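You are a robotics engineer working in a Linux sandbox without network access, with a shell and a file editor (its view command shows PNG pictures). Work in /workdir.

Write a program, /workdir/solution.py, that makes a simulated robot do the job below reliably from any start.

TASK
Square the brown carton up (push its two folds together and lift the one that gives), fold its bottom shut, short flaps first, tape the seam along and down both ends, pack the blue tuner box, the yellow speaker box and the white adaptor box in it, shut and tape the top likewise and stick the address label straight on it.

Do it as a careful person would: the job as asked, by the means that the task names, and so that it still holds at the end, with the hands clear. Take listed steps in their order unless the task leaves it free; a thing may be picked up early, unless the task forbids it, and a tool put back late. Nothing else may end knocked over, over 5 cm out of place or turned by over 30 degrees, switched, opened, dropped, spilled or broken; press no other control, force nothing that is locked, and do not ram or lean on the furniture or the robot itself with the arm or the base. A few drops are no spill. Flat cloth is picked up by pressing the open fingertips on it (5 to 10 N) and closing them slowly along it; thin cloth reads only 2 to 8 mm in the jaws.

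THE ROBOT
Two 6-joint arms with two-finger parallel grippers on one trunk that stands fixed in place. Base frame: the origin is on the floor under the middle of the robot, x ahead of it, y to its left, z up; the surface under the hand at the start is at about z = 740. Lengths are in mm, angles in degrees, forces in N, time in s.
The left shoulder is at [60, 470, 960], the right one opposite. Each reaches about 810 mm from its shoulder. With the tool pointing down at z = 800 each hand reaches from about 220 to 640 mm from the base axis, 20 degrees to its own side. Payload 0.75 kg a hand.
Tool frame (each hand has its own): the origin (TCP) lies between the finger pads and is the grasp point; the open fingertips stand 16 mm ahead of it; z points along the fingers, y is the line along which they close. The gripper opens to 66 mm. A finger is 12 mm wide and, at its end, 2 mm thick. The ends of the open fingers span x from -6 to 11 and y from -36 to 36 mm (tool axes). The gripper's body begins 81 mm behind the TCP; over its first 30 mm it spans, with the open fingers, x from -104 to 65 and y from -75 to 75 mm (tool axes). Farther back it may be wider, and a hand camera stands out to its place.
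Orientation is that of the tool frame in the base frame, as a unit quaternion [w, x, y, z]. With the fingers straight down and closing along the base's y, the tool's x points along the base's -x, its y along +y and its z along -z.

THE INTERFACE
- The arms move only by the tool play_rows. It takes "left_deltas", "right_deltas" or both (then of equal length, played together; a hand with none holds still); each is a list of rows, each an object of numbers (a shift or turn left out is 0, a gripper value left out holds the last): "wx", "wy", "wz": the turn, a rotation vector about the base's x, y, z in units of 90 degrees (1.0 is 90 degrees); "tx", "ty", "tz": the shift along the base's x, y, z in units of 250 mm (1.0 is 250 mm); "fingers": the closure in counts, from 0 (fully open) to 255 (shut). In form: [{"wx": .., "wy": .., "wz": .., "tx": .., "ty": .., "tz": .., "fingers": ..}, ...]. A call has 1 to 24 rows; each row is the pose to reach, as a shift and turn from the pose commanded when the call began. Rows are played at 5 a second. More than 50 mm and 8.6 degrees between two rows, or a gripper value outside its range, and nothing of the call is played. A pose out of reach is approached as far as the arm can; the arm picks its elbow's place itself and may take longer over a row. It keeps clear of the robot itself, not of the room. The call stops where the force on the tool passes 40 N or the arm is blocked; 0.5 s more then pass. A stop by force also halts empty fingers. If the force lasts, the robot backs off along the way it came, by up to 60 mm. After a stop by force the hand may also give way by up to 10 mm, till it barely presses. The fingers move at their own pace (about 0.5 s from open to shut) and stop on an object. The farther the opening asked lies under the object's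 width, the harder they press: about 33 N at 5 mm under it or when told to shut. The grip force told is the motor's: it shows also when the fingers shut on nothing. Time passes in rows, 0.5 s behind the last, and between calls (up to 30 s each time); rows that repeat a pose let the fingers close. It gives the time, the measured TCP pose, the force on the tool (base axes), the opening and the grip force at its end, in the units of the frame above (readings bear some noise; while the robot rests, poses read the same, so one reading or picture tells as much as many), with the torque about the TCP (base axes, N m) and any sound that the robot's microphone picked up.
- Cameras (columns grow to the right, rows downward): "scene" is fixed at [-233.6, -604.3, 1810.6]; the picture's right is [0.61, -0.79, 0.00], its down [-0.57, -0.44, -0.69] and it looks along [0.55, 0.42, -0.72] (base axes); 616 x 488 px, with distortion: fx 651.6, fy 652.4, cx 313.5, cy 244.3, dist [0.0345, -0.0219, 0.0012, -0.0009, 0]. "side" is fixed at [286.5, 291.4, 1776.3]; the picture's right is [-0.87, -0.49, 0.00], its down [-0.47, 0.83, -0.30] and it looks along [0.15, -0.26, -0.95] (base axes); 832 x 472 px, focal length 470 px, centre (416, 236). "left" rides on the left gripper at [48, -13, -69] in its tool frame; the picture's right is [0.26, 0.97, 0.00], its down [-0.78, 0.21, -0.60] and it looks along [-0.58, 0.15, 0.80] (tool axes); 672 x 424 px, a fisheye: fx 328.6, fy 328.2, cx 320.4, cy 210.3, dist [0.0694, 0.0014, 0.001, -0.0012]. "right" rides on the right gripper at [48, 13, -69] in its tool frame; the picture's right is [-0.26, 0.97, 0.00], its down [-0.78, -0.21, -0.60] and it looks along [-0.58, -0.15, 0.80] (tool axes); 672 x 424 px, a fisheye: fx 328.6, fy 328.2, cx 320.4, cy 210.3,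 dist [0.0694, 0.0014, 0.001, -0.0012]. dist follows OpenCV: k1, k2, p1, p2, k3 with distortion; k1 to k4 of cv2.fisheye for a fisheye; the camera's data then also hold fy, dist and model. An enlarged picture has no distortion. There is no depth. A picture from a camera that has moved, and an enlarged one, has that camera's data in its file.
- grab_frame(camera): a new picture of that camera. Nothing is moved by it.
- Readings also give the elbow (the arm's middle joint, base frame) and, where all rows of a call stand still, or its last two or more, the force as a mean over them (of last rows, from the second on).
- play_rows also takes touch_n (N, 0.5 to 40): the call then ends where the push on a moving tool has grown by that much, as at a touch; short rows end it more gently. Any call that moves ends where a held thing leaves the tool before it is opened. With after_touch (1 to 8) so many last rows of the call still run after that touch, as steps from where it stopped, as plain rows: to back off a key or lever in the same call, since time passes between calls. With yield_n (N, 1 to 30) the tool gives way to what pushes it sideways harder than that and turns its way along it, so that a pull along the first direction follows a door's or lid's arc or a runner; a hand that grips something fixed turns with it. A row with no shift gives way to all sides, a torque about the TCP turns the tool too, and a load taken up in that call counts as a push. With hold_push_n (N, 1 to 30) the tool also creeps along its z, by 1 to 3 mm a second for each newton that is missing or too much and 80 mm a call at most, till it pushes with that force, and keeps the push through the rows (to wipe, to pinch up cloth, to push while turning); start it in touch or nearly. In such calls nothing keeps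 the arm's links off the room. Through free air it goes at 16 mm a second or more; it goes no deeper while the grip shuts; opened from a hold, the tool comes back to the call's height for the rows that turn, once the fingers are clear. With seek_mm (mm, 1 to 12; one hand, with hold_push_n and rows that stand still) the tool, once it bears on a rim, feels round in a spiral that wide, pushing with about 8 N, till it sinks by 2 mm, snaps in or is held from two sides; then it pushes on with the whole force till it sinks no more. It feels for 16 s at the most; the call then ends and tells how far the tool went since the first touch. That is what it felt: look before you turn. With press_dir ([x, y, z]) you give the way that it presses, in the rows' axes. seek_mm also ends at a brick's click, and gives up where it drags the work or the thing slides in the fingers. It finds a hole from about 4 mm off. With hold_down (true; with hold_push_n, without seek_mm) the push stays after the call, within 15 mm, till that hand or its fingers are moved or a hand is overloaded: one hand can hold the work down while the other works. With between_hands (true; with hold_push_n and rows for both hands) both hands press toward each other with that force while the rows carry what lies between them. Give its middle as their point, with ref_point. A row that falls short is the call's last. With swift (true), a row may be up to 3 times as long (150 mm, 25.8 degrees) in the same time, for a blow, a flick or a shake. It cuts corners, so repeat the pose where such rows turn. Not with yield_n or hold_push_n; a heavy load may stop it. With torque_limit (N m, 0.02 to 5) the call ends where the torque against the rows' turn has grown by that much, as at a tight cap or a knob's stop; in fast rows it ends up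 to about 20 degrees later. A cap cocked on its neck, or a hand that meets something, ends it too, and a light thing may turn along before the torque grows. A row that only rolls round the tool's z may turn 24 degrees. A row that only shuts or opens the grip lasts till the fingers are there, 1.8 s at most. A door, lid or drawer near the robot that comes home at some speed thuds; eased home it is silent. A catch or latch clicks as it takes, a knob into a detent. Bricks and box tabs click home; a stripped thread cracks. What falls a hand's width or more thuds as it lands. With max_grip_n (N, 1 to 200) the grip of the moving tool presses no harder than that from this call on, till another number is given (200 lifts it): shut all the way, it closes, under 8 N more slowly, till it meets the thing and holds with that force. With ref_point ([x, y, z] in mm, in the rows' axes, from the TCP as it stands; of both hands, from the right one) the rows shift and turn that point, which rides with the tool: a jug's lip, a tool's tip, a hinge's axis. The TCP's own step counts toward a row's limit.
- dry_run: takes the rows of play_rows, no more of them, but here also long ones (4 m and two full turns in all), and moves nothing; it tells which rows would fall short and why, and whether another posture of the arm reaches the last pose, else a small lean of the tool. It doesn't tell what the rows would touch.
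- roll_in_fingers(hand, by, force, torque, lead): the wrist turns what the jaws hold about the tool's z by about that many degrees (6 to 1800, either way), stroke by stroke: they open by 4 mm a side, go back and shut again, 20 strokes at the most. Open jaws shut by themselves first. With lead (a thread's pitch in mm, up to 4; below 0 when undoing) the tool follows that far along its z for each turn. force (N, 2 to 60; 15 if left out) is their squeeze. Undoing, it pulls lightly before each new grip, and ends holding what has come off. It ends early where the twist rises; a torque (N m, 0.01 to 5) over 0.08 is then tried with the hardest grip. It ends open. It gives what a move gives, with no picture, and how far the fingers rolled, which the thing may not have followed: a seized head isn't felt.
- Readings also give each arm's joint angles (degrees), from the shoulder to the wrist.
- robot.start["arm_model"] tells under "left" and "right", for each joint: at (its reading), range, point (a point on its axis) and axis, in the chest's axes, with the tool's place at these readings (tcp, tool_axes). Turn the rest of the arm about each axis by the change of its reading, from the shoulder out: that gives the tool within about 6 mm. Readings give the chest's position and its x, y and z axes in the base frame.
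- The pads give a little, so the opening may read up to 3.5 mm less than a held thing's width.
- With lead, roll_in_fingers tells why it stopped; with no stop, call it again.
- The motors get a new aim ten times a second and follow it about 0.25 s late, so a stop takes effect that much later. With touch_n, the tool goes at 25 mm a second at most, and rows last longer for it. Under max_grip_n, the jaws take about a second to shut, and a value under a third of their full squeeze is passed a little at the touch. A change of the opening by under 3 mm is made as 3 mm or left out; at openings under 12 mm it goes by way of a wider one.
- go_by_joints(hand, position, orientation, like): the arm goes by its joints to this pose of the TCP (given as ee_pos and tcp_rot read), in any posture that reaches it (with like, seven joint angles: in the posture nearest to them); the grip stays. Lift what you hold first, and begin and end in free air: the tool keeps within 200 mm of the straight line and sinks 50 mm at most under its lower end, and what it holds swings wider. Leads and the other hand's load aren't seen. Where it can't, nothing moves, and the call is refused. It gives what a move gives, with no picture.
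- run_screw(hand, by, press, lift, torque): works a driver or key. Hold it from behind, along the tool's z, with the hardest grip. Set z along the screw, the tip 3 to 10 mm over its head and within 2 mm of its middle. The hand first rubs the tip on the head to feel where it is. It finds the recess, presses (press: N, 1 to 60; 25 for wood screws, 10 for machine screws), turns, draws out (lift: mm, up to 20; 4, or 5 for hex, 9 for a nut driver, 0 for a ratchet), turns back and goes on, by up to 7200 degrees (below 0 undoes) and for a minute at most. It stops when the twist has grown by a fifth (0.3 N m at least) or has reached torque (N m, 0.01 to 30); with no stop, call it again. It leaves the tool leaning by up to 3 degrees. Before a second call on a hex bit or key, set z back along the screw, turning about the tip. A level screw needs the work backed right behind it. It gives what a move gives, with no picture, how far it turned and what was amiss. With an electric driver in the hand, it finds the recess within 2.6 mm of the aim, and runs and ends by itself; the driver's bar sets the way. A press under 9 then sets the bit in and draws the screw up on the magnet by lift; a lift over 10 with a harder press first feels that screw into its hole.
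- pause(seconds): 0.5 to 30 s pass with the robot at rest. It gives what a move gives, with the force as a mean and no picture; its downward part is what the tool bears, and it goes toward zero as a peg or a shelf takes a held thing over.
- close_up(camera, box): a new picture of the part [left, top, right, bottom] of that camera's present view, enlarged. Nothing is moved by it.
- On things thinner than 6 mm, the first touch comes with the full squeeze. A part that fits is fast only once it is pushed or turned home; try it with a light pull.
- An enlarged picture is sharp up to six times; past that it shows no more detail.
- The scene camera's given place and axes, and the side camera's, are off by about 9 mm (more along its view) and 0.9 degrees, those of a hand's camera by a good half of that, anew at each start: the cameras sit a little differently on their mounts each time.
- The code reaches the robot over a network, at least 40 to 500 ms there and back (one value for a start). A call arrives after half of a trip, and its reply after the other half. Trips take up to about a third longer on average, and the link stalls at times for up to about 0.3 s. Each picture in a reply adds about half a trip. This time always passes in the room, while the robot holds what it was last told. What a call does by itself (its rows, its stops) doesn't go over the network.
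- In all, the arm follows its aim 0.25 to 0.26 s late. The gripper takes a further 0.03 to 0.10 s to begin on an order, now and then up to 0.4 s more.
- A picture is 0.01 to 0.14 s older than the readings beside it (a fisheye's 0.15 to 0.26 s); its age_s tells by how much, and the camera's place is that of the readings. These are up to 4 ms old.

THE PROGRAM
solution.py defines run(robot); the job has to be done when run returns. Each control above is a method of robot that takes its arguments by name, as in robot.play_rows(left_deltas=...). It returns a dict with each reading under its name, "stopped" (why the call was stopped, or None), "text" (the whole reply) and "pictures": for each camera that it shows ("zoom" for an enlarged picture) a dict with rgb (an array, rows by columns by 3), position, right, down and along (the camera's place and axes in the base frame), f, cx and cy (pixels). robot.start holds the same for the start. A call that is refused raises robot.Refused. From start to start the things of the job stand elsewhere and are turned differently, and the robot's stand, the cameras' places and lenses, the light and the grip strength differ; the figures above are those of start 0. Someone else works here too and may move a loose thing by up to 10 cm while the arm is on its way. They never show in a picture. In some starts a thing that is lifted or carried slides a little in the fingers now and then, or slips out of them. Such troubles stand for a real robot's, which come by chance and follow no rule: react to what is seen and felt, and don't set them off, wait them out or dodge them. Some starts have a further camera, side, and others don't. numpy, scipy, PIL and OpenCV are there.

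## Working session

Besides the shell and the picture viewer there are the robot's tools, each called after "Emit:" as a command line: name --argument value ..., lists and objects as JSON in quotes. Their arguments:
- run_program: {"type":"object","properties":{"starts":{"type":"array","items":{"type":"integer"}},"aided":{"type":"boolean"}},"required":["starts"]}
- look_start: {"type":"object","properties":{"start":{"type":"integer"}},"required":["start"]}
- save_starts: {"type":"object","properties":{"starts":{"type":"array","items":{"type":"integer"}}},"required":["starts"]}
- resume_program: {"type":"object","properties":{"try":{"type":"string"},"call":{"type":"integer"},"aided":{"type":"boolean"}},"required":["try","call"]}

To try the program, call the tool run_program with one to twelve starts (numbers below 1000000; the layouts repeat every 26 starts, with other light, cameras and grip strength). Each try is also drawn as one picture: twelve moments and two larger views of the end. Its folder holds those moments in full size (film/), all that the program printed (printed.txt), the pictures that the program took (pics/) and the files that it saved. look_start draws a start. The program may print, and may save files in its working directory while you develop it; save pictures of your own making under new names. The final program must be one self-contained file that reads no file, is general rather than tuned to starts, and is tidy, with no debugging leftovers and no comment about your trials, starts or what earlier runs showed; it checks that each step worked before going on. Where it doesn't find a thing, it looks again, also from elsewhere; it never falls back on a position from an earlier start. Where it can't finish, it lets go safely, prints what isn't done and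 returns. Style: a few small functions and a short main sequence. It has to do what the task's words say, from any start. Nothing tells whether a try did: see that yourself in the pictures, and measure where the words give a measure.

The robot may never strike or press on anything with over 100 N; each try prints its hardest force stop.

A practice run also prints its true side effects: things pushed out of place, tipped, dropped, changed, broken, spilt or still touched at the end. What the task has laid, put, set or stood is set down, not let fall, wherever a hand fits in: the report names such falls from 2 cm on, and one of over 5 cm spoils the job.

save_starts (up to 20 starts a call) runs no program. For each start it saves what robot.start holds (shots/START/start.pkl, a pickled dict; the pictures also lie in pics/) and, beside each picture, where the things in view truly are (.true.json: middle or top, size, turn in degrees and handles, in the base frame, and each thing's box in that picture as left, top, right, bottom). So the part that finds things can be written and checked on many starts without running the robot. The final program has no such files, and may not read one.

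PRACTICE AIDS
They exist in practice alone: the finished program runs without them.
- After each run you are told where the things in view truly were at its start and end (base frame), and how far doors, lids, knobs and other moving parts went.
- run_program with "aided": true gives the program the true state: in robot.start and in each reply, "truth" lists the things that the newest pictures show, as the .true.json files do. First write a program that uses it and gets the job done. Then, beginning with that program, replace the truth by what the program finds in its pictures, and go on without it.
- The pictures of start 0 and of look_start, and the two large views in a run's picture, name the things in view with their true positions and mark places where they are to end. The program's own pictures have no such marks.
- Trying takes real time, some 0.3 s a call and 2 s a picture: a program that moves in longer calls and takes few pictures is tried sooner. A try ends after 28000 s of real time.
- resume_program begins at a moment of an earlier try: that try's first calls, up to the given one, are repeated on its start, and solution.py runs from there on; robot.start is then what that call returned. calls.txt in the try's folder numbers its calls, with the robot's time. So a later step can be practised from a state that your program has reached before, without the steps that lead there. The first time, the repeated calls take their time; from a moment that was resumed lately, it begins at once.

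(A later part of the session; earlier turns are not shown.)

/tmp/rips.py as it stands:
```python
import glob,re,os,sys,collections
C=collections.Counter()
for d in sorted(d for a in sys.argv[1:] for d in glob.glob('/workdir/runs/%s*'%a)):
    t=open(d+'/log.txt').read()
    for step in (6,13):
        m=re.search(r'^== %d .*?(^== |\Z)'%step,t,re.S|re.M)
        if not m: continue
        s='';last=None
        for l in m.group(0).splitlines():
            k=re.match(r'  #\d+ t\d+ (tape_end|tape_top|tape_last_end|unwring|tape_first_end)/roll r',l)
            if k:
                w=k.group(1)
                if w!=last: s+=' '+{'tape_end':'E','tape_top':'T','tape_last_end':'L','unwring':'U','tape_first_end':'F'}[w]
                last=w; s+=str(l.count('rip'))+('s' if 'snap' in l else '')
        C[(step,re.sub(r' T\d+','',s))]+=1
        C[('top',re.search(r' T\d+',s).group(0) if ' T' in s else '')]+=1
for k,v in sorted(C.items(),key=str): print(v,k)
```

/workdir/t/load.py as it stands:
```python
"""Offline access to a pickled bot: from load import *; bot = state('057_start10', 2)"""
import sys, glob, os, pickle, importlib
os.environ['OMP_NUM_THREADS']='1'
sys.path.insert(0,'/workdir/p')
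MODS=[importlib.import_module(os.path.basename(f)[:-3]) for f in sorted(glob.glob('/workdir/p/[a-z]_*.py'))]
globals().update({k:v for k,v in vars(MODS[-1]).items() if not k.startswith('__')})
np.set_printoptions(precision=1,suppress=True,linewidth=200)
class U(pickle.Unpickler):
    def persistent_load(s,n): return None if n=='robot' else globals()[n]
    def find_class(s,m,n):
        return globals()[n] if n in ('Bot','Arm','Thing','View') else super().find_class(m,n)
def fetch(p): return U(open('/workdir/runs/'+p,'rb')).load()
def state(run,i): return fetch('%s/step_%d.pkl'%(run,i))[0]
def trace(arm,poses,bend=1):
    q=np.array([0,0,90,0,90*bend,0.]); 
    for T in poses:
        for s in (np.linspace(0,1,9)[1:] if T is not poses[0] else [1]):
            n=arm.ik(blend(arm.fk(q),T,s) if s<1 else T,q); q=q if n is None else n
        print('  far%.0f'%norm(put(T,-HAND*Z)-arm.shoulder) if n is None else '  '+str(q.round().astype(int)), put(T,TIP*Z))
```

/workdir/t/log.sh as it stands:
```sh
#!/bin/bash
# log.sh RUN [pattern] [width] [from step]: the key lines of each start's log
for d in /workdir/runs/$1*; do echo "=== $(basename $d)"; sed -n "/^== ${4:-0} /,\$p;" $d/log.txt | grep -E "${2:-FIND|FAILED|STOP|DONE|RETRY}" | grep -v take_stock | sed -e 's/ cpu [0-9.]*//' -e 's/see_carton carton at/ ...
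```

Emit:
run_program --starts '[53,59,42,57,64,65,66,67]' --aided true

```text
start 53: the program ran to its end; ended at 1558 s after 598 calls; force stops 0; side effects: none; picture: runs/084_start53/film.png
truly, at the start (base frame, mm): blue tuner box middle [572.0, 380.0, 768.0], turned -86.0 degrees; brown carton inside top [422.0, 125.0, 829.0], turned -90.0 degrees; yellow speaker box middle [477.0, 380.0, 766.0], turned -90.0 degrees; white adaptor box middle [377.0, 380.0, 772.0], turned -93.0 degrees; address label middle [537.0, -265.0, 823.0], turned -90.0 degrees; brown carton back bottom flap middle [373.0, -45.0, 752.0], turned to 0.1 degrees (shut 90.0, open 0.0); order board middle [467.0, 380.0, 744.0], turned -90.0 degrees; brown carton back wall middle [467.0, -45.0, 752.0], turned to 178.0 degrees (shut 90.0, open 0.0); brown carton front bottom flap middle [373.0, 125.0, 742.0], turned to -0.0 degrees (shut 90.0, open 0.0); brown carton left bottom flap middle [377.0, 160.0, 749.0], turned to 0.1 degrees (shut 90.0, open 0.0); brown carton left wall middle [467.0, 160.0, 749.0], turned to 2.0 degrees (shut 90.0, open 0.0); brown carton back top flap middle [561.0, -45.0, 752.0], turned to 0.1 degrees (shut 90.0, open 0.0); brown carton left top flap middle [557.0, 160.0, 749.0], turned to 0.1 degrees (shut 90.0, open 0.0); brown carton front top flap middle [561.0, 125.0, 742.0], turned to -0.0 degrees (shut 90.0, open 0.0); label feeder middle [563.0, -265.0, 785.0], turned -90.0 degrees; packing board middle [467.0, -320.0, 744.0], turned -90.0 degrees
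truly, at the end (base frame, mm): brown carton middle [448.0, 39.0, 792.0], turned -34.0 degrees; blue tuner box middle [356.0, -7.0, 767.0], turned 58.0 degrees; brown carton inside top [399.0, -33.0, 748.0], turned -34.0 degrees; yellow speaker box middle [348.0, 0.0, 805.0], turned -123.0 degrees; white adaptor box middle [408.0, -40.0, 767.0], turned -122.0 degrees; address label middle [372.0, -68.0, 845.0], turned 55.0 degrees; label feeder middle [563.0, -265.0, 785.0], turned -90.0 degrees; brown carton right top flap middle [466.0, -80.0, 836.0], turned to 94.7 degrees (shut 90.0, open 0.0); brown carton right wall middle [502.0, -103.0, 792.0], turned to 87.8 degrees (shut 90.0, open 0.0); brown carton left top flap middle [337.0, 11.0, 839.0], turned to 89.9 degrees (shut 90.0, open 0.0); brown carton back top flap middle [379.0, -73.0, 843.0], turned to 90.2 degrees (shut 90.0, open 0.0); brown carton left wall middle [300.0, 34.0, 792.0], turned to 87.8 degrees (shut 90.0, open 0.0); packing board middle [467.0, -320.0, 744.0], turned -90.0 degrees; red tape gun middle [458.0, -392.0, 777.0], turned -1.0 degrees; brown carton front top flap middle [423.0, 3.0, 843.0], turned to 90.2 degrees (shut 90.0, open 0.0); brown carton back wall middle [355.0, -108.0, 792.0], turned to 92.2 degrees (shut 90.0, open 0.0)
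truly, parts that move: brown carton back bottom flap turns from 90 (shut) to 0 (open) degrees: 0.1 at the start, -9.9 to 90.5 on the way, 90 at the end; brown carton back wall turns from 90 (shut) to 0 (open) degrees: 178 at the start, 45 to 178 on the way, 92.2 at the end; brown carton front bottom flap turns from 90 (shut) to 0 (open) degrees: -0 at the start, -2.5 to 90.4 on the way, 90 at the end; brown carton left bottom flap turns from 90 (shut) to 0 (open) degrees: 0.1 at the start, 0 to 164.6 on the way, 89.7 at the end; brown carton left wall turns from 90 (shut) to 0 (open) degrees: 2 at the start, 2 to 135 on the way, 87.8 at the end; brown carton back top flap turns from 90 (shut) to 0 (open) degrees: 0.1 at the start, -2.4 to 90.4 on the way, 90.2 at the end; brown carton left top flap turns from 90 (shut) to 0 (open) degrees: 0.1 at the start, -1.2 to 100.8 on the way, 89.9 at the end; brown carton front top flap turns from 90 (shut) to 0 (open) degrees: -0 at the start, -0.6 to 90.3 on the way, 90.2 at the end

start 59: the program ran to its end; ended at 1352 s after 578 calls; force stops 0; side effects: none; picture: runs/084_start59/film.png
truly, at the start (base frame, mm): brown carton middle [391.0, 70.0, 742.0], turned -90.0 degrees; blue tuner box middle [547.0, 319.0, 768.0], turned -86.0 degrees; brown carton inside top [346.0, 70.0, 829.0], turned -90.0 degrees; yellow speaker box middle [452.0, 318.0, 766.0], turned -89.0 degrees; white adaptor box middle [352.0, 317.0, 772.0], turned -92.0 degrees; address label middle [514.0, -353.0, 823.0], turned -95.0 degrees; brown carton back wall middle [392.0, -100.0, 752.0], turned to 178.0 degrees (shut 90.0, open 0.0); brown carton back bottom flap middle [298.0, -100.0, 752.0], turned to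 0.1 degrees (shut 90.0, open 0.0); order board middle [442.0, 318.0, 744.0], turned -89.0 degrees; brown carton back top flap middle [485.0, -99.0, 752.0], turned to 0.1 degrees (shut 90.0, open 0.0); brown carton front bottom flap middle [297.0, 70.0, 742.0], turned to -0.0 degrees (shut 90.0, open 0.0); brown carton left wall middle [390.0, 105.0, 749.0], turned to 2.0 degrees (shut 90.0, open 0.0); brown carton left bottom flap middle [300.0, 105.0, 749.0], turned to 0.1 degrees (shut 90.0, open 0.0); brown carton front top flap middle [484.0, 71.0, 742.0], turned to -0.0 degrees (shut 90.0, open 0.0); brown carton left top flap middle [480.0, 106.0, 749.0], turned to 0.1 degrees (shut 90.0, open 0.0); label feeder middle [539.0, -356.0, 785.0], turned -95.0 degrees
truly, at the end (base frame, mm): brown carton middle [449.0, 45.0, 792.0], turned -33.0 degrees; blue tuner box middle [357.0, 1.0, 767.0], turned 55.0 degrees; brown carton inside top [401.0, -28.0, 748.0], turned -33.0 degrees; yellow speaker box middle [347.0, 10.0, 805.0], turned 55.0 degrees; white adaptor box middle [411.0, -35.0, 767.0], turned -121.0 degrees; address label middle [371.0, -70.0, 845.0], turned 58.0 degrees; brown carton right top flap middle [469.0, -74.0, 839.0], turned to 89.9 degrees (shut 90.0, open 0.0); brown carton right wall middle [505.0, -96.0, 792.0], turned to 88.0 degrees (shut 90.0, open 0.0); label feeder middle [540.0, -356.0, 785.0], turned -95.0 degrees; brown carton left top flap middle [338.0, 15.0, 839.0], turned to 89.9 degrees (shut 90.0, open 0.0); brown carton left wall middle [301.0, 37.0, 792.0], turned to 88.0 degrees (shut 90.0, open 0.0); brown carton back top flap middle [382.0, -67.0, 843.0], turned to 90.2 degrees (shut 90.0, open 0.0); leaflet middle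 [760.0, -61.0, 873.0], turned -96.0 degrees; brown carton front top flap middle [425.0, 9.0, 843.0], turned to 90.2 degrees (shut 90.0, open 0.0); brown carton back wall middle [358.0, -104.0, 792.0], turned to 92.0 degrees (shut 90.0, open 0.0); brown carton left bottom flap middle [338.0, 15.0, 745.0], turned to 89.7 degrees (shut 90.0, open 0.0)
truly, parts that move: brown carton back wall turns from 90 (shut) to 0 (open) degrees: 178 at the start, 45 to 178 on the way, 92 at the end; brown carton back bottom flap turns from 90 (shut) to 0 (open) degrees: 0.1 at the start, -9.4 to 90.4 on the way, 90 at the end; brown carton back top flap turns from 90 (shut) to 0 (open) degrees: 0.1 at the start, -2 to 90.3 on the way, 90.2 at the end; brown carton front bottom flap turns from 90 (shut) to 0 (open) degrees: -0 at the start, -2.5 to 90.4 on the way, 90 at the end; brown carton left wall turns from 90 (shut) to 0 (open) degrees: 2 at the start, 2 to 135 on the way, 88 at the end; brown carton left bottom flap turns from 90 (shut) to 0 (open) degrees: 0.1 at the start, 0.1 to 164.7 on the way, 89.7 at the end; brown carton front top flap turns from 90 (shut) to 0 (open) degrees: -0 at the start, -0.8 to 90.3 on the way, 90.2 at the end; brown carton left top flap turns from 90 (shut) to 0 (open) degrees: 0.1 at the start, -1.1 to 97.5 on the way, 89.9 at the end

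start 42: the program ran to its end; ended at 1470 s after 582 calls; force stops 0; side effects: none; picture: runs/084_start42/film.png
truly, at the start (base frame, mm): brown carton middle [463.0, -40.0, 743.0], turned -78.0 degrees; blue tuner box middle [580.0, 267.0, 768.0], turned -86.0 degrees; brown carton inside top [420.0, -49.0, 830.0], turned -78.0 degrees; yellow speaker box middle [485.0, 267.0, 766.0], turned -89.0 degrees; white adaptor box middle [385.0, 266.0, 772.0], turned -93.0 degrees; address label middle [569.0, -408.0, 823.0], turned -95.0 degrees; brown carton front bottom flap middle [371.0, -59.0, 743.0], turned to -0.0 degrees (shut 90.0, open 0.0); brown carton left bottom flap middle [368.0, -24.0, 750.0], turned to 0.0 degrees (shut 90.0, open 0.0); brown carton back bottom flap middle [406.0, -226.0, 754.0], turned to 0.0 degrees (shut 90.0, open 0.0); brown carton left wall middle [456.0, -6.0, 749.0], turned to 2.0 degrees (shut 90.0, open 0.0); brown carton back wall middle [498.0, -207.0, 753.0], turned to 178.0 degrees (shut 90.0, open 0.0); brown carton left top flap middle [544.0, 12.0, 749.0], turned to 0.1 degrees (shut 90.0, open 0.0); brown carton front top flap middle [555.0, -21.0, 742.0], turned to 0.2 degrees (shut 90.0, open 0.0); brown carton back top flap middle [589.0, -187.0, 753.0], turned to 0.0 degrees (shut 90.0, open 0.0); order board middle [475.0, 267.0, 744.0], turned -90.0 degrees
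truly, at the end (base frame, mm): brown carton middle [446.0, 43.0, 792.0], turned -34.0 degrees; blue tuner box middle [354.0, 0.0, 767.0], turned 55.0 degrees; yellow speaker box middle [345.0, 7.0, 805.0], turned 56.0 degrees; white adaptor box middle [405.0, -38.0, 767.0], turned -122.0 degrees; address label middle [367.0, -71.0, 845.0], turned 57.0 degrees; brown carton right top flap middle [463.0, -77.0, 839.0], turned to 90.0 degrees (shut 90.0, open 0.0); brown carton right wall middle [500.0, -100.0, 792.0], turned to 87.8 degrees (shut 90.0, open 0.0); brown carton left top flap middle [335.0, 15.0, 839.0], turned to 89.9 degrees (shut 90.0, open 0.0); brown carton left wall middle [299.0, 38.0, 792.0], turned to 87.8 degrees (shut 90.0, open 0.0); brown carton back top flap middle [377.0, -69.0, 843.0], turned to 90.2 degrees (shut 90.0, open 0.0); label feeder middle [595.0, -411.0, 785.0], turned -95.0 degrees; brown carton back wall middle [353.0, -104.0, 792.0], turned to 92.2 degrees (shut 90.0, open 0.0); brown carton front top flap middle [421.0, 7.0, 843.0], turned to 90.2 degrees (shut 90.0, open 0.0); brown carton left bottom flap middle [335.0, 15.0, 745.0], turned to 89.7 degrees (shut 90.0, open 0.0); brown carton back bottom flap middle [377.0, -69.0, 742.0], turned to 90.0 degrees (shut 90.0, open 0.0); leaflet middle [799.0, -64.0, 873.0], turned -99.0 degrees
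truly, parts that move: brown carton front bottom flap turns from 90 (shut) to 0 (open) degrees: -0 at the start, -2.5 to 90.4 on the way, 90 at the end; brown carton left bottom flap turns from 90 (shut) to 0 (open) degrees: 0 at the start, 0 to 166 on the way, 89.7 at the end; brown carton back bottom flap turns from 90 (shut) to 0 (open) degrees: 0 at the start, -10.1 to 90.5 on the way, 90 at the end; brown carton left wall turns from 90 (shut) to 0 (open) degrees: 2 at the start, 2 to 135 on the way, 87.8 at the end; brown carton back wall turns from 90 (shut) to 0 (open) degrees: 178 at the start, 45 to 178 on the way, 92.2 at the end; brown carton left top flap turns from 90 (shut) to 0 (open) degrees: 0.1 at the start, -1.2 to 101.2 on the way, 89.9 at the end; brown carton front top flap turns from 90 (shut) to 0 (open) degrees: 0.2 at the start, -1.9 to 90.3 on the way, 90.2 at the end; brown carton back top flap turns from 90 (shut) to 0 (open) degrees: 0 at the start, -2.1 to 90.3 on the way, 90.2 at the end

start 57: the program ran to its end; ended at 1387 s after 579 calls; force stops 0; side effects: none; picture: runs/084_start57/film.png
truly, at the start (base frame, mm): blue tuner box middle [480.0, 423.0, 768.0], turned 4.0 degrees; brown carton inside top [428.0, -32.0, 829.0], turned -101.0 degrees; yellow speaker box middle [482.0, 328.0, 766.0], turned 1.0 degrees; white adaptor box middle [483.0, 228.0, 772.0], turned -2.0 degrees; address label middle [597.0, -410.0, 823.0], turned -90.0 degrees; red tape gun middle [516.0, -537.0, 777.0], turned 0.0 degrees; blue lead plug middle [603.0, -758.0, 752.0], turned -4.0 degrees; grey lead plug middle [633.0, -703.0, 752.0], turned -2.0 degrees; packing board middle [527.0, -465.0, 744.0], turned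 -90.0 degrees; brown carton left bottom flap middle [390.0, 11.0, 749.0], turned to 0.1 degrees (shut 90.0, open 0.0); white lead plug middle [646.0, -643.0, 752.0], turned 0.0 degrees; brown carton front bottom flap middle [380.0, -23.0, 742.0], turned to 0.1 degrees (shut 90.0, open 0.0); brown carton left wall middle [478.0, -7.0, 749.0], turned to 2.0 degrees (shut 90.0, open 0.0); order board middle [482.0, 318.0, 744.0], turned 1.0 degrees; label feeder middle [623.0, -410.0, 785.0], turned -90.0 degrees; grey lead middle [740.0, -703.0, 751.0]
truly, at the end (base frame, mm): brown carton middle [447.0, 33.0, 792.0], turned -34.0 degrees; blue tuner box middle [351.0, -10.0, 767.0], turned 55.0 degrees; brown carton inside top [399.0, -39.0, 748.0], turned -34.0 degrees; yellow speaker box middle [343.0, -3.0, 805.0], turned 54.0 degrees; white adaptor box middle [406.0, -45.0, 767.0], turned 58.0 degrees; address label middle [365.0, -76.0, 845.0], turned 57.0 degrees; brown carton right top flap middle [465.0, -85.0, 839.0], turned to 89.9 degrees (shut 90.0, open 0.0); brown carton right wall middle [501.0, -108.0, 792.0], turned to 88.7 degrees (shut 90.0, open 0.0); brown carton left top flap middle [335.0, 5.0, 839.0], turned to 89.9 degrees (shut 90.0, open 0.0); brown carton back top flap middle [377.0, -77.0, 843.0], turned to 90.2 degrees (shut 90.0, open 0.0); brown carton left wall middle [299.0, 28.0, 792.0], turned to 88.7 degrees (shut 90.0, open 0.0); brown carton front top flap middle [423.0, -3.0, 843.0], turned to 90.2 degrees (shut 90.0, open 0.0); brown carton back wall middle [353.0, -113.0, 792.0], turned to 91.3 degrees (shut 90.0, open 0.0); label feeder middle [624.0, -410.0, 785.0], turned -90.0 degrees; brown carton back bottom flap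 middle [377.0, -77.0, 742.0], turned to 90.0 degrees (shut 90.0, open 0.0); brown carton left bottom flap middle [335.0, 5.0, 745.0], turned to 89.7 degrees (shut 90.0, open 0.0)
truly, parts that move: brown carton left bottom flap turns from 90 (shut) to 0 (open) degrees: 0.1 at the start, -0.2 to 165 on the way, 89.7 at the end; brown carton front bottom flap turns from 90 (shut) to 0 (open) degrees: 0.1 at the start, -2.3 to 90.4 on the way, 90 at the end; brown carton left wall turns from 90 (shut) to 0 (open) degrees: 2 at the start, 2 to 135 on the way, 88.7 at the end; brown carton right bottom flap turns from 90 (shut) to 0 (open) degrees: -0 at the start, -0 to 164.9 on the way, 89.7 at the end; brown carton back bottom flap turns from 90 (shut) to 0 (open) degrees: 0 at the start, -8.7 to 90.4 on the way, 90 at the end; brown carton right wall turns from 90 (shut) to 0 (open) degrees: 2 at the start, 2 to 135 on the way, 88.7 at the end; brown carton back wall turns from 90 (shut) to 0 (open) degrees: 178 at the start, 45 to 178 on the way, 91.3 at the end; brown carton right top flap turns from 90 (shut) to 0 (open) degrees: 0.4 at the start, 0.4 to 159.6 on the way, 89.9 at the end

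start 64: the program ran to its end; ended at 1309 s after 569 calls; force stops 0; side effects: none; picture: runs/084_start64/film.png
truly, at the start (base frame, mm): brown carton middle [427.0, 61.0, 742.0], turned -91.0 degrees; blue tuner box middle [596.0, 368.0, 768.0], turned -76.0 degrees; brown carton inside top [382.0, 62.0, 829.0], turned -91.0 degrees; yellow speaker box middle [503.0, 352.0, 766.0], turned -79.0 degrees; white adaptor box middle [404.0, 334.0, 772.0], turned -83.0 degrees; address label middle [555.0, -300.0, 823.0], turned -89.0 degrees; brown carton back bottom flap middle [331.0, -107.0, 753.0], turned to 0.0 degrees (shut 90.0, open 0.0); brown carton right bottom flap middle [334.0, -143.0, 746.0], turned to -0.0 degrees (shut 90.0, open 0.0); brown carton front bottom flap middle [333.0, 62.0, 742.0], turned to 0.1 degrees (shut 90.0, open 0.0); brown carton left bottom flap middle [337.0, 97.0, 749.0], turned to 0.1 degrees (shut 90.0, open 0.0); brown carton back wall middle [425.0, -109.0, 753.0], turned to 178.0 degrees (shut 90.0, open 0.0); brown carton right wall middle [424.0, -144.0, 746.0], turned to 2.0 degrees (shut 90.0, open 0.0); brown carton left wall middle [427.0, 96.0, 749.0], turned to 2.0 degrees (shut 90.0, open 0.0); order board middle [493.0, 350.0, 744.0], turned -80.0 degrees; brown carton back top flap middle [519.0, -110.0, 753.0], turned to 0.0 degrees (shut 90.0, open 0.0); brown carton right top flap middle [514.0, -145.0, 746.0], turned to 0.1 degrees (shut 90.0, open 0.0)
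truly, at the end (base frame, mm): brown carton middle [446.0, 36.0, 792.0], turned -34.0 degrees; blue tuner box middle [355.0, -6.0, 767.0], turned 58.0 degrees; brown carton inside top [398.0, -35.0, 748.0], turned -34.0 degrees; yellow speaker box middle [346.0, 3.0, 805.0], turned 57.0 degrees; white adaptor box middle [407.0, -42.0, 767.0], turned 58.0 degrees; address label middle [376.0, -71.0, 845.0], turned 56.0 degrees; label feeder middle [581.0, -300.0, 785.0], turned -89.0 degrees; brown carton right top flap middle [465.0, -83.0, 839.0], turned to 89.9 degrees (shut 90.0, open 0.0); brown carton right wall middle [501.0, -106.0, 792.0], turned to 87.8 degrees (shut 90.0, open 0.0); brown carton left top flap middle [336.0, 8.0, 839.0], turned to 89.9 degrees (shut 90.0, open 0.0); brown carton left wall middle [299.0, 31.0, 792.0], turned to 87.8 degrees (shut 90.0, open 0.0); brown carton back top flap middle [378.0, -75.0, 843.0], turned to 90.2 degrees (shut 90.0, open 0.0); packing board middle [486.0, -356.0, 744.0], turned -89.0 degrees; brown carton front top flap middle [422.0, 1.0, 843.0], turned to 90.2 degrees (shut 90.0, open 0.0); brown carton back wall middle [354.0, -111.0, 792.0], turned to 92.2 degrees (shut 90.0, open 0.0); red tape gun middle [486.0, -434.0, 777.0], turned -6.0 degrees
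truly, parts that move: brown carton back bottom flap turns from 90 (shut) to 0 (open) degrees: 0 at the start, -11.3 to 90.5 on the way, 90 at the end; brown carton right bottom flap turns from 90 (shut) to 0 (open) degrees: -0 at the start, -0 to 163.1 on the way, 90.1 at the end; brown carton front bottom flap turns from 90 (shut) to 0 (open) degrees: 0.1 at the start, -2.6 to 90.4 on the way, 90 at the end; brown carton left bottom flap turns from 90 (shut) to 0 (open) degrees: 0.1 at the start, 0.1 to 168.6 on the way, 89.7 at the end; brown carton back wall turns from 90 (shut) to 0 (open) degrees: 178 at the start, 45 to 178 on the way, 92.2 at the end; brown carton right wall turns from 90 (shut) to 0 (open) degrees: 2 at the start, 2 to 135 on the way, 87.8 at the end; brown carton left wall turns from 90 (shut) to 0 (open) degrees: 2 at the start, 2 to 135 on the way, 87.8 at the end; brown carton back top flap turns from 90 (shut) to 0 (open) degrees: 0 at the start, -1.3 to 90.3 on the way, 90.2 at the end

start 65: the program ran to its end; ended at 1305 s after 571 calls; force stops 0; side effects: none; picture: runs/084_start65/film.png
truly, at the start (base frame, mm): brown carton middle [501.0, 9.0, 742.0], turned -90.0 degrees; blue tuner box middle [349.0, 337.0, 768.0], turned 93.0 degrees; brown carton inside top [457.0, 9.0, 829.0], turned -90.0 degrees; yellow speaker box middle [444.0, 337.0, 766.0], turned 90.0 degrees; white adaptor box middle [544.0, 336.0, 772.0], turned 87.0 degrees; address label middle [536.0, -357.0, 823.0], turned -93.0 degrees; order board middle [454.0, 337.0, 744.0], turned 90.0 degrees; brown carton left bottom flap middle [412.0, 44.0, 749.0], turned to 0.1 degrees (shut 90.0, open 0.0); brown carton back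 bottom flap middle [406.0, -161.0, 753.0], turned to 0.0 degrees (shut 90.0, open 0.0); brown carton left wall middle [502.0, 44.0, 749.0], turned to 2.0 degrees (shut 90.0, open 0.0); brown carton front bottom flap middle [407.0, 9.0, 742.0], turned to -0.1 degrees (shut 90.0, open 0.0); brown carton right bottom flap middle [410.0, -196.0, 747.0], turned to 0.1 degrees (shut 90.0, open 0.0); brown carton left top flap middle [591.0, 43.0, 749.0], turned to 0.1 degrees (shut 90.0, open 0.0); brown carton back wall middle [500.0, -161.0, 753.0], turned to 178.0 degrees (shut 90.0, open 0.0); brown carton right wall middle [500.0, -197.0, 746.0], turned to 2.0 degrees (shut 90.0, open 0.0); brown carton front top flap middle [595.0, 8.0, 742.0], turned to 0.1 degrees (shut 90.0, open 0.0)
truly, at the end (base frame, mm): brown carton middle [453.0, 44.0, 792.0], turned -34.0 degrees; blue tuner box middle [361.0, 5.0, 767.0], turned -125.0 degrees; brown carton inside top [405.0, -28.0, 748.0], turned -34.0 degrees; white adaptor box middle [412.0, -36.0, 767.0], turned 57.0 degrees; address label middle [380.0, -64.0, 845.0], turned 58.0 degrees; brown carton right top flap middle [471.0, -75.0, 839.0], turned to 89.9 degrees (shut 90.0, open 0.0); brown carton right wall middle [508.0, -98.0, 792.0], turned to 87.8 degrees (shut 90.0, open 0.0); label feeder middle [563.0, -358.0, 785.0], turned -94.0 degrees; brown carton left top flap middle [343.0, 16.0, 839.0], turned to 89.9 degrees (shut 90.0, open 0.0); brown carton left wall middle [306.0, 39.0, 792.0], turned to 87.8 degrees (shut 90.0, open 0.0); brown carton back top flap middle [385.0, -67.0, 843.0], turned to 90.2 degrees (shut 90.0, open 0.0); brown carton front top flap middle [429.0, 9.0, 843.0], turned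 to 90.2 degrees (shut 90.0, open 0.0); brown carton back wall middle [361.0, -103.0, 792.0], turned to 92.2 degrees (shut 90.0, open 0.0); brown carton left bottom flap middle [343.0, 16.0, 745.0], turned to 89.7 degrees (shut 90.0, open 0.0); packing board middle [463.0, -407.0, 744.0], turned -93.0 degrees; leaflet middle [826.0, -93.0, 873.0], turned -84.0 degrees
truly, parts that move: brown carton left bottom flap turns from 90 (shut) to 0 (open) degrees: 0.1 at the start, 0.1 to 169.8 on the way, 89.7 at the end; brown carton back bottom flap turns from 90 (shut) to 0 (open) degrees: 0 at the start, -8.5 to 90.5 on the way, 90 at the end; brown carton left wall turns from 90 (shut) to 0 (open) degrees: 2 at the start, 2 to 135 on the way, 87.8 at the end; brown carton front bottom flap turns from 90 (shut) to 0 (open) degrees: -0.1 at the start, -2.5 to 90.5 on the way, 90 at the end; brown carton right bottom flap turns from 90 (shut) to 0 (open) degrees: 0.1 at the start, 0.1 to 164.4 on the way, 93.2 at the end; brown carton left top flap turns from 90 (shut) to 0 (open) degrees: 0.1 at the start, -1.5 to 98.1 on the way, 89.9 at the end; brown carton back wall turns from 90 (shut) to 0 (open) degrees: 178 at the start, 45 to 178 on the way, 92.2 at the end; brown carton right wall turns from 90 (shut) to 0 (open) degrees: 2 at the start, 2 to 135 on the way, 87.8 at the end

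start 66: the program ran to its end; ended at 1310 s after 580 calls; force stops 0; side effects: none; picture: runs/084_start66/film.png
truly, at the start (base frame, mm): brown carton middle [467.0, 86.0, 742.0], turned -104.0 degrees; blue tuner box middle [583.0, 355.0, 768.0], turned -85.0 degrees; brown carton inside top [423.0, 97.0, 829.0], turned -104.0 degrees; yellow speaker box middle [488.0, 353.0, 766.0], turned -88.0 degrees; white adaptor box middle [388.0, 350.0, 772.0], turned -92.0 degrees; address label middle [537.0, -315.0, 823.0], turned -90.0 degrees; brown carton back bottom flap middle [335.0, -56.0, 752.0], turned to 0.1 degrees (shut 90.0, open 0.0); brown carton back wall middle [426.0, -79.0, 752.0], turned to 178.0 degrees (shut 90.0, open 0.0); brown carton left bottom flap middle [388.0, 142.0, 749.0], turned to 0.1 degrees (shut 90.0, open 0.0); brown carton front bottom flap middle [376.0, 109.0, 742.0], turned to -0.0 degrees (shut 90.0, open 0.0); order board middle [478.0, 352.0, 744.0], turned -89.0 degrees; brown carton back top flap middle [517.0, -101.0, 752.0], turned to 0.1 degrees (shut 90.0, open 0.0); brown carton left wall middle [475.0, 120.0, 749.0], turned to 2.0 degrees (shut 90.0, open 0.0); brown carton front top flap middle [558.0, 64.0, 742.0], turned to -0.0 degrees (shut 90.0, open 0.0); brown carton left top flap middle [562.0, 99.0, 749.0], turned to 0.1 degrees (shut 90.0, open 0.0)
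truly, at the end (base frame, mm): brown carton middle [452.0, 46.0, 792.0], turned -33.0 degrees; blue tuner box middle [362.0, 3.0, 767.0], turned 57.0 degrees; brown carton inside top [404.0, -26.0, 748.0], turned -33.0 degrees; yellow speaker box middle [353.0, 10.0, 805.0], turned 57.0 degrees; white adaptor box middle [414.0, -34.0, 767.0], turned -121.0 degrees; address label middle [375.0, -62.0, 845.0], turned 58.0 degrees; brown carton right top flap middle [472.0, -72.0, 838.0], turned to 91.9 degrees (shut 90.0, open 0.0); brown carton right wall middle [509.0, -94.0, 792.0], turned to 88.0 degrees (shut 90.0, open 0.0); label feeder middle [563.0, -315.0, 785.0], turned -90.0 degrees; brown carton left top flap middle [342.0, 16.0, 839.0], turned to 89.9 degrees (shut 90.0, open 0.0); brown carton left wall middle [305.0, 38.0, 792.0], turned to 88.0 degrees (shut 90.0, open 0.0); brown carton back top flap middle [385.0, -66.0, 843.0], turned to 90.2 degrees (shut 90.0, open 0.0); brown carton front top flap middle [428.0, 10.0, 843.0], turned to 90.2 degrees (shut 90.0, open 0.0); brown carton back wall middle [362.0, -102.0, 792.0], turned to 92.0 degrees (shut 90.0, open 0.0); packing board middle [467.0, -370.0, 744.0], turned -90.0 degrees; brown carton left bottom flap middle [342.0, 16.0, 745.0], turned to 89.7 degrees (shut 90.0, open 0.0)
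truly, parts that move: brown carton back bottom flap turns from 90 (shut) to 0 (open) degrees: 0.1 at the start, -8.8 to 90.4 on the way, 90 at the end; brown carton back wall turns from 90 (shut) to 0 (open) degrees: 178 at the start, 45 to 178 on the way, 92 at the end; brown carton left bottom flap turns from 90 (shut) to 0 (open) degrees: 0.1 at the start, 0.1 to 164.9 on the way, 89.7 at the end; brown carton front bottom flap turns from 90 (shut) to 0 (open) degrees: -0 at the start, -2.5 to 90.4 on the way, 90 at the end; brown carton back top flap turns from 90 (shut) to 0 (open) degrees: 0.1 at the start, -1.8 to 90.3 on the way, 90.2 at the end; brown carton left wall turns from 90 (shut) to 0 (open) degrees: 2 at the start, 2 to 135 on the way, 88 at the end; brown carton front top flap turns from 90 (shut) to 0 (open) degrees: -0 at the start, -1.5 to 90.3 on the way, 90.2 at the end; brown carton left top flap turns from 90 (shut) to 0 (open) degrees: 0.1 at the start, -1.1 to 101.1 on the way, 89.9 at the end

start 67: the program ran to its end; ended at 1304 s after 595 calls; force stops 0; side effects: none; picture: runs/084_start67/film.png
truly, at the start (base frame, mm): brown carton middle [472.0, -36.0, 742.0], turned -75.0 degrees; blue tuner box middle [584.0, 227.0, 768.0], turned -91.0 degrees; brown carton inside top [429.0, -47.0, 829.0], turned -75.0 degrees; yellow speaker box middle [490.0, 234.0, 766.0], turned -94.0 degrees; white adaptor box middle [390.0, 242.0, 772.0], turned -97.0 degrees; address label middle [537.0, -415.0, 823.0], turned -90.0 degrees; brown carton left bottom flap middle [376.0, -25.0, 749.0], turned to 0.1 degrees (shut 90.0, open 0.0); order board middle [480.0, 235.0, 744.0], turned -94.0 degrees; brown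 carton left wall middle [463.0, -2.0, 749.0], turned to 2.0 degrees (shut 90.0, open 0.0); brown carton front bottom flap middle [381.0, -60.0, 743.0], turned to -0.1 degrees (shut 90.0, open 0.0); brown carton left top flap middle [550.0, 21.0, 749.0], turned to 0.1 degrees (shut 90.0, open 0.0); brown carton back bottom flap middle [425.0, -224.0, 753.0], turned to -0.4 degrees (shut 90.0, open 0.0); brown carton front top flap middle [562.0, -12.0, 742.0], turned to 0.2 degrees (shut 90.0, open 0.0); brown carton right bottom flap middle [438.0, -257.0, 746.0], turned to 0.7 degrees (shut 90.0, open 0.0); brown carton back wall middle [516.0, -200.0, 752.0], turned to 178.0 degrees (shut 90.0, open 0.0); brown carton right wall middle [525.0, -234.0, 746.0], turned to 2.0 degrees (shut 90.0, open 0.0)
truly, at the end (base frame, mm): brown carton middle [452.0, 43.0, 792.0], turned -34.0 degrees; blue tuner box middle [362.0, -2.0, 767.0], turned 54.0 degrees; brown carton inside top [404.0, -29.0, 748.0], turned -34.0 degrees; yellow speaker box middle [353.0, 4.0, 805.0], turned -127.0 degrees; white adaptor box middle [411.0, -40.0, 767.0], turned -122.0 degrees; address label middle [373.0, -70.0, 845.0], turned 58.0 degrees; brown carton right top flap middle [471.0, -76.0, 837.0], turned to 93.1 degrees (shut 90.0, open 0.0); brown carton right wall middle [508.0, -99.0, 792.0], turned to 87.8 degrees (shut 90.0, open 0.0); brown carton back top flap middle [385.0, -69.0, 843.0], turned to 90.2 degrees (shut 90.0, open 0.0); brown carton left top flap middle [342.0, 14.0, 839.0], turned to 89.9 degrees (shut 90.0, open 0.0); brown carton left wall middle [305.0, 37.0, 792.0], turned to 87.8 degrees (shut 90.0, open 0.0); brown carton front top flap middle [428.0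, 7.0, 843.0], turned to 90.2 degrees (shut 90.0, open 0.0); brown carton back wall middle [361.0, -105.0, 792.0], turned to 92.2 degrees (shut 90.0, open 0.0); label feeder middle [563.0, -415.0, 785.0], turned -90.0 degrees; brown carton back bottom flap middle [385.0, -69.0, 742.0], turned to 90.0 degrees (shut 90.0, open 0.0); brown carton left bottom flap middle [342.0, 14.0, 745.0], turned to 89.7 degrees (shut 90.0, open 0.0)
truly, parts that move: brown carton left bottom flap turns from 90 (shut) to 0 (open) degrees: 0.1 at the start, 0.1 to 167.4 on the way, 89.7 at the end; brown carton left wall turns from 90 (shut) to 0 (open) degrees: 2 at the start, 2 to 135 on the way, 87.8 at the end; brown carton front bottom flap turns from 90 (shut) to 0 (open) degrees: -0.1 at the start, -2.5 to 90.5 on the way, 90 at the end; brown carton left top flap turns from 90 (shut) to 0 (open) degrees: 0.1 at the start, -1.4 to 100.3 on the way, 89.9 at the end; brown carton back bottom flap turns from 90 (shut) to 0 (open) degrees: -0.4 at the start, -9.5 to 90.5 on the way, 90 at the end; brown carton front top flap turns from 90 (shut) to 0 (open) degrees: 0.2 at the start, -1.6 to 90.3 on the way, 90.2 at the end; brown carton right bottom flap turns from 90 (shut) to 0 (open) degrees: 0.7 at the start, 0.3 to 165.1 on the way, 92.9 at the end; brown carton back wall turns from 90 (shut) to 0 (open) degrees: 178 at the start, 45 to 178 on the way, 92.2 at the end
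```

```bash
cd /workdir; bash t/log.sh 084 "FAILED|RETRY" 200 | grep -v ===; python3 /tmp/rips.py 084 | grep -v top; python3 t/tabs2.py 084
```

```text
1 (13, ' F0 E0012 U0 F0 L00 E0102s L0s000')
3 (13, ' F0 E0012 U0 F0 L000 E0012s L0s000')
1 (13, ' F0 E0102 U0 F0 L000 E0012s L0s000')
2 (13, ' F0 E0102 U0 F0 L000 E0103s L0s000')
1 (13, ' F0 E0112 U0 F0 L000 E0102 L0s000')
1 (6, ' F0 E0012 U0 F0 L00 E0001 U0 E0002 L0s000')
1 (6, ' F0 E0012 U0 F0 L00 E0011 L0s000')
1 (6, ' F0 E0012 U0 F0 L00 E0012 L0s000')
1 (6, ' F0 E0012 U0 F0 L000 E0011 L0s000')
1 (6, ' F0 E0012 U0 F0 L000 E0012 L0s000')
1 (6, ' F0 E0102 U0 F0 L000 E0011 L0s000')
2 (6, ' F0 E0102 U0 F0 L000 E0102 L0s000')
```

View /tmp/m.png

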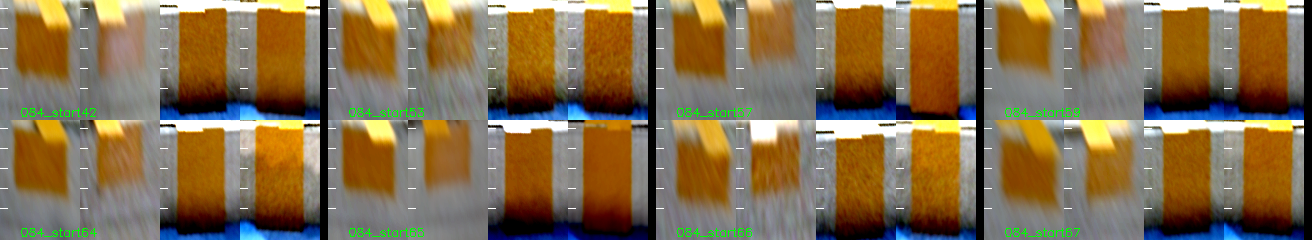

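```bash
cd /workdir && for d in runs/084_*; do echo "$(basename $d) $(python3 /tmp/rips.py $(basename $d) | grep -v top | sed 's/.*F0 L/L/' | tr '\n' ' ') $(grep -h 'tape_end.*snap' $d/log.txt | awk '{print $NF}')"; done; sed -n '/^== 6/,/^== 7/p' runs/084_start57/log.txt | grep -E "GUN|roller in|tape_end|tape_last|unwring|FELT" | tail -22 | sed -e 's/ q\[[^]]*\]//' | cut -c1-150; echo; grep -n "snap" runs/079_start31/log.txt | cut -c1-160
```

```text
084_start42 L000 E0103s L0s000') L000 E0102 L0s000')  rip,rip,snap,rip
084_start53 L000 E0102 L0s000') L000 E0102 L0s000')  
084_start57 L000 E0012s L0s000') L00 E0001 U0 E0002 L0s000')  rip,snap,rip
084_start59 L00 E0102s L0s000') L00 E0011 L0s000')  rip,snap,rip
084_start64 L000 E0103s L0s000') L00 E0012 L0s000')  rip,rip,snap,rip
084_start65 L000 E0012s L0s000') L000 E0011 L0s000')  rip,snap,rip
084_start66 L000 E0012s L0s000') L000 E0012 L0s000')  rip,snap,rip
084_start67 L000 E0012s L0s000') L000 E0011 L0s000')  rip,snap,rip
  #202 t486 tape_end/roll r tip[567 -110 1105] e[-2 4 -4][-1 -1 0] gap27.0/20 P[-5 3 0] rip,rip 
  #203 t488 unwring/roll r tip[566 -107 1110] e[-2 2 0][0 0 0] gap21.7/20  
GUN #207 run_tape/tape_first_end tcp in gun [-49.9 -18.7 -19.8] droop -6.8 twist -0.8 roller [185.3  30.7 -44.7] (est [187.9  35.  -31.9])
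    roller in carton [  -9.3 -144.1   41.6] True 0.55 est droop -7.2 tcp [-51.4 -17.   -5.5]
FELT [ 1.4  0.  -0.2]
FELT [-1.7  0.   0.2]
  #218 t522 tape_last_end/roll r tip[291 78 1137] e[1 0 -1][1 1 0] gap21.7/20  
  #219 t527 tape_last_end/roll r tip[196 142 1069] e[0 1 -1][0 1 0] gap21.7/20  
  #220 t528 run_tape/tape_last_end l tip[422 33 934] e[-1 -2 4][-1 0 0] gap0.0/15 P[-3 2 -14]  
  #221 t530 tape_end/roll r tip[184 145 1059] e[0 1 -1][0 1 0] gap21.7/20  
  #222 t531 tape_end/roll r tip[194 139 1061] e[4 0 1][0 1 0] gap23.2/20 P[3 -2 0]  
  #223 t533 tape_end/roll r tip[196 138 1060] e[5 -1 0][1 2 0] gap26.6/20 P[5 -3 0]  
  #224 t536 tape_end/roll r tip[196 140 1021] e[5 0 1][1 2 0] gap28.5/20 P[5 -3 0] rip 
  #225 t538 unwring/roll r tip[188 147 1020] e[0 1 0][0 1 0] gap28.5/20  
  #226 t541 tape_end/roll r tip[180 148 1063] e[1 1 -1][0 1 0] gap28.5/20  
  #227 t542 tape_end/roll r tip[195 141 1061] e[8 -2 -3][-1 0 0] gap28.5/20 P[3 -2 0]  
  #228 t544 tape_end/roll r tip[197 139 1061] e[10 -3 -3][0 2 -1] gap28.5/20 P[5 -3 0]  
  #229 t548 tape_end/roll r tip[193 141 1024] e[6 -2 0][1 3 0] gap28.9/20 P[5 -3 0] rip,rip 
  #230 t552 tape_last_end/roll r tip[254 106 1069] e[11 -4 -2][-1 -2 -1] gap28.9/20 P[5 -3 0] snap 
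  #231 t553 tape_last_end/roll r tip[222 124 1066] e[1 0 0][0 1 0] gap27.4/19  
  #232 t558 tape_last_end/roll r tip[259 100 1184] e[0 2 -2][0 0 0] gap25.5/20  
  #233 t562 tape_last_end/roll r tip[383 18 1255] e[1 2 -1][0 0 0] gap23.2/20  

330:  #298 t656 run_tape/withdraw r tip[178 157 1149] e[-2 0 0][0 1 1] gap21.8/25 q[87 18 90 48 -34 -96] snap 
414:  #385 t849 tape_last_end/roll r tip[271 69 1072] e[9 -4 -1][0 -1 -1] gap26.2/25 q[72 13 114 13 -41 -56] P[5 -3 0] rip,snap 
```

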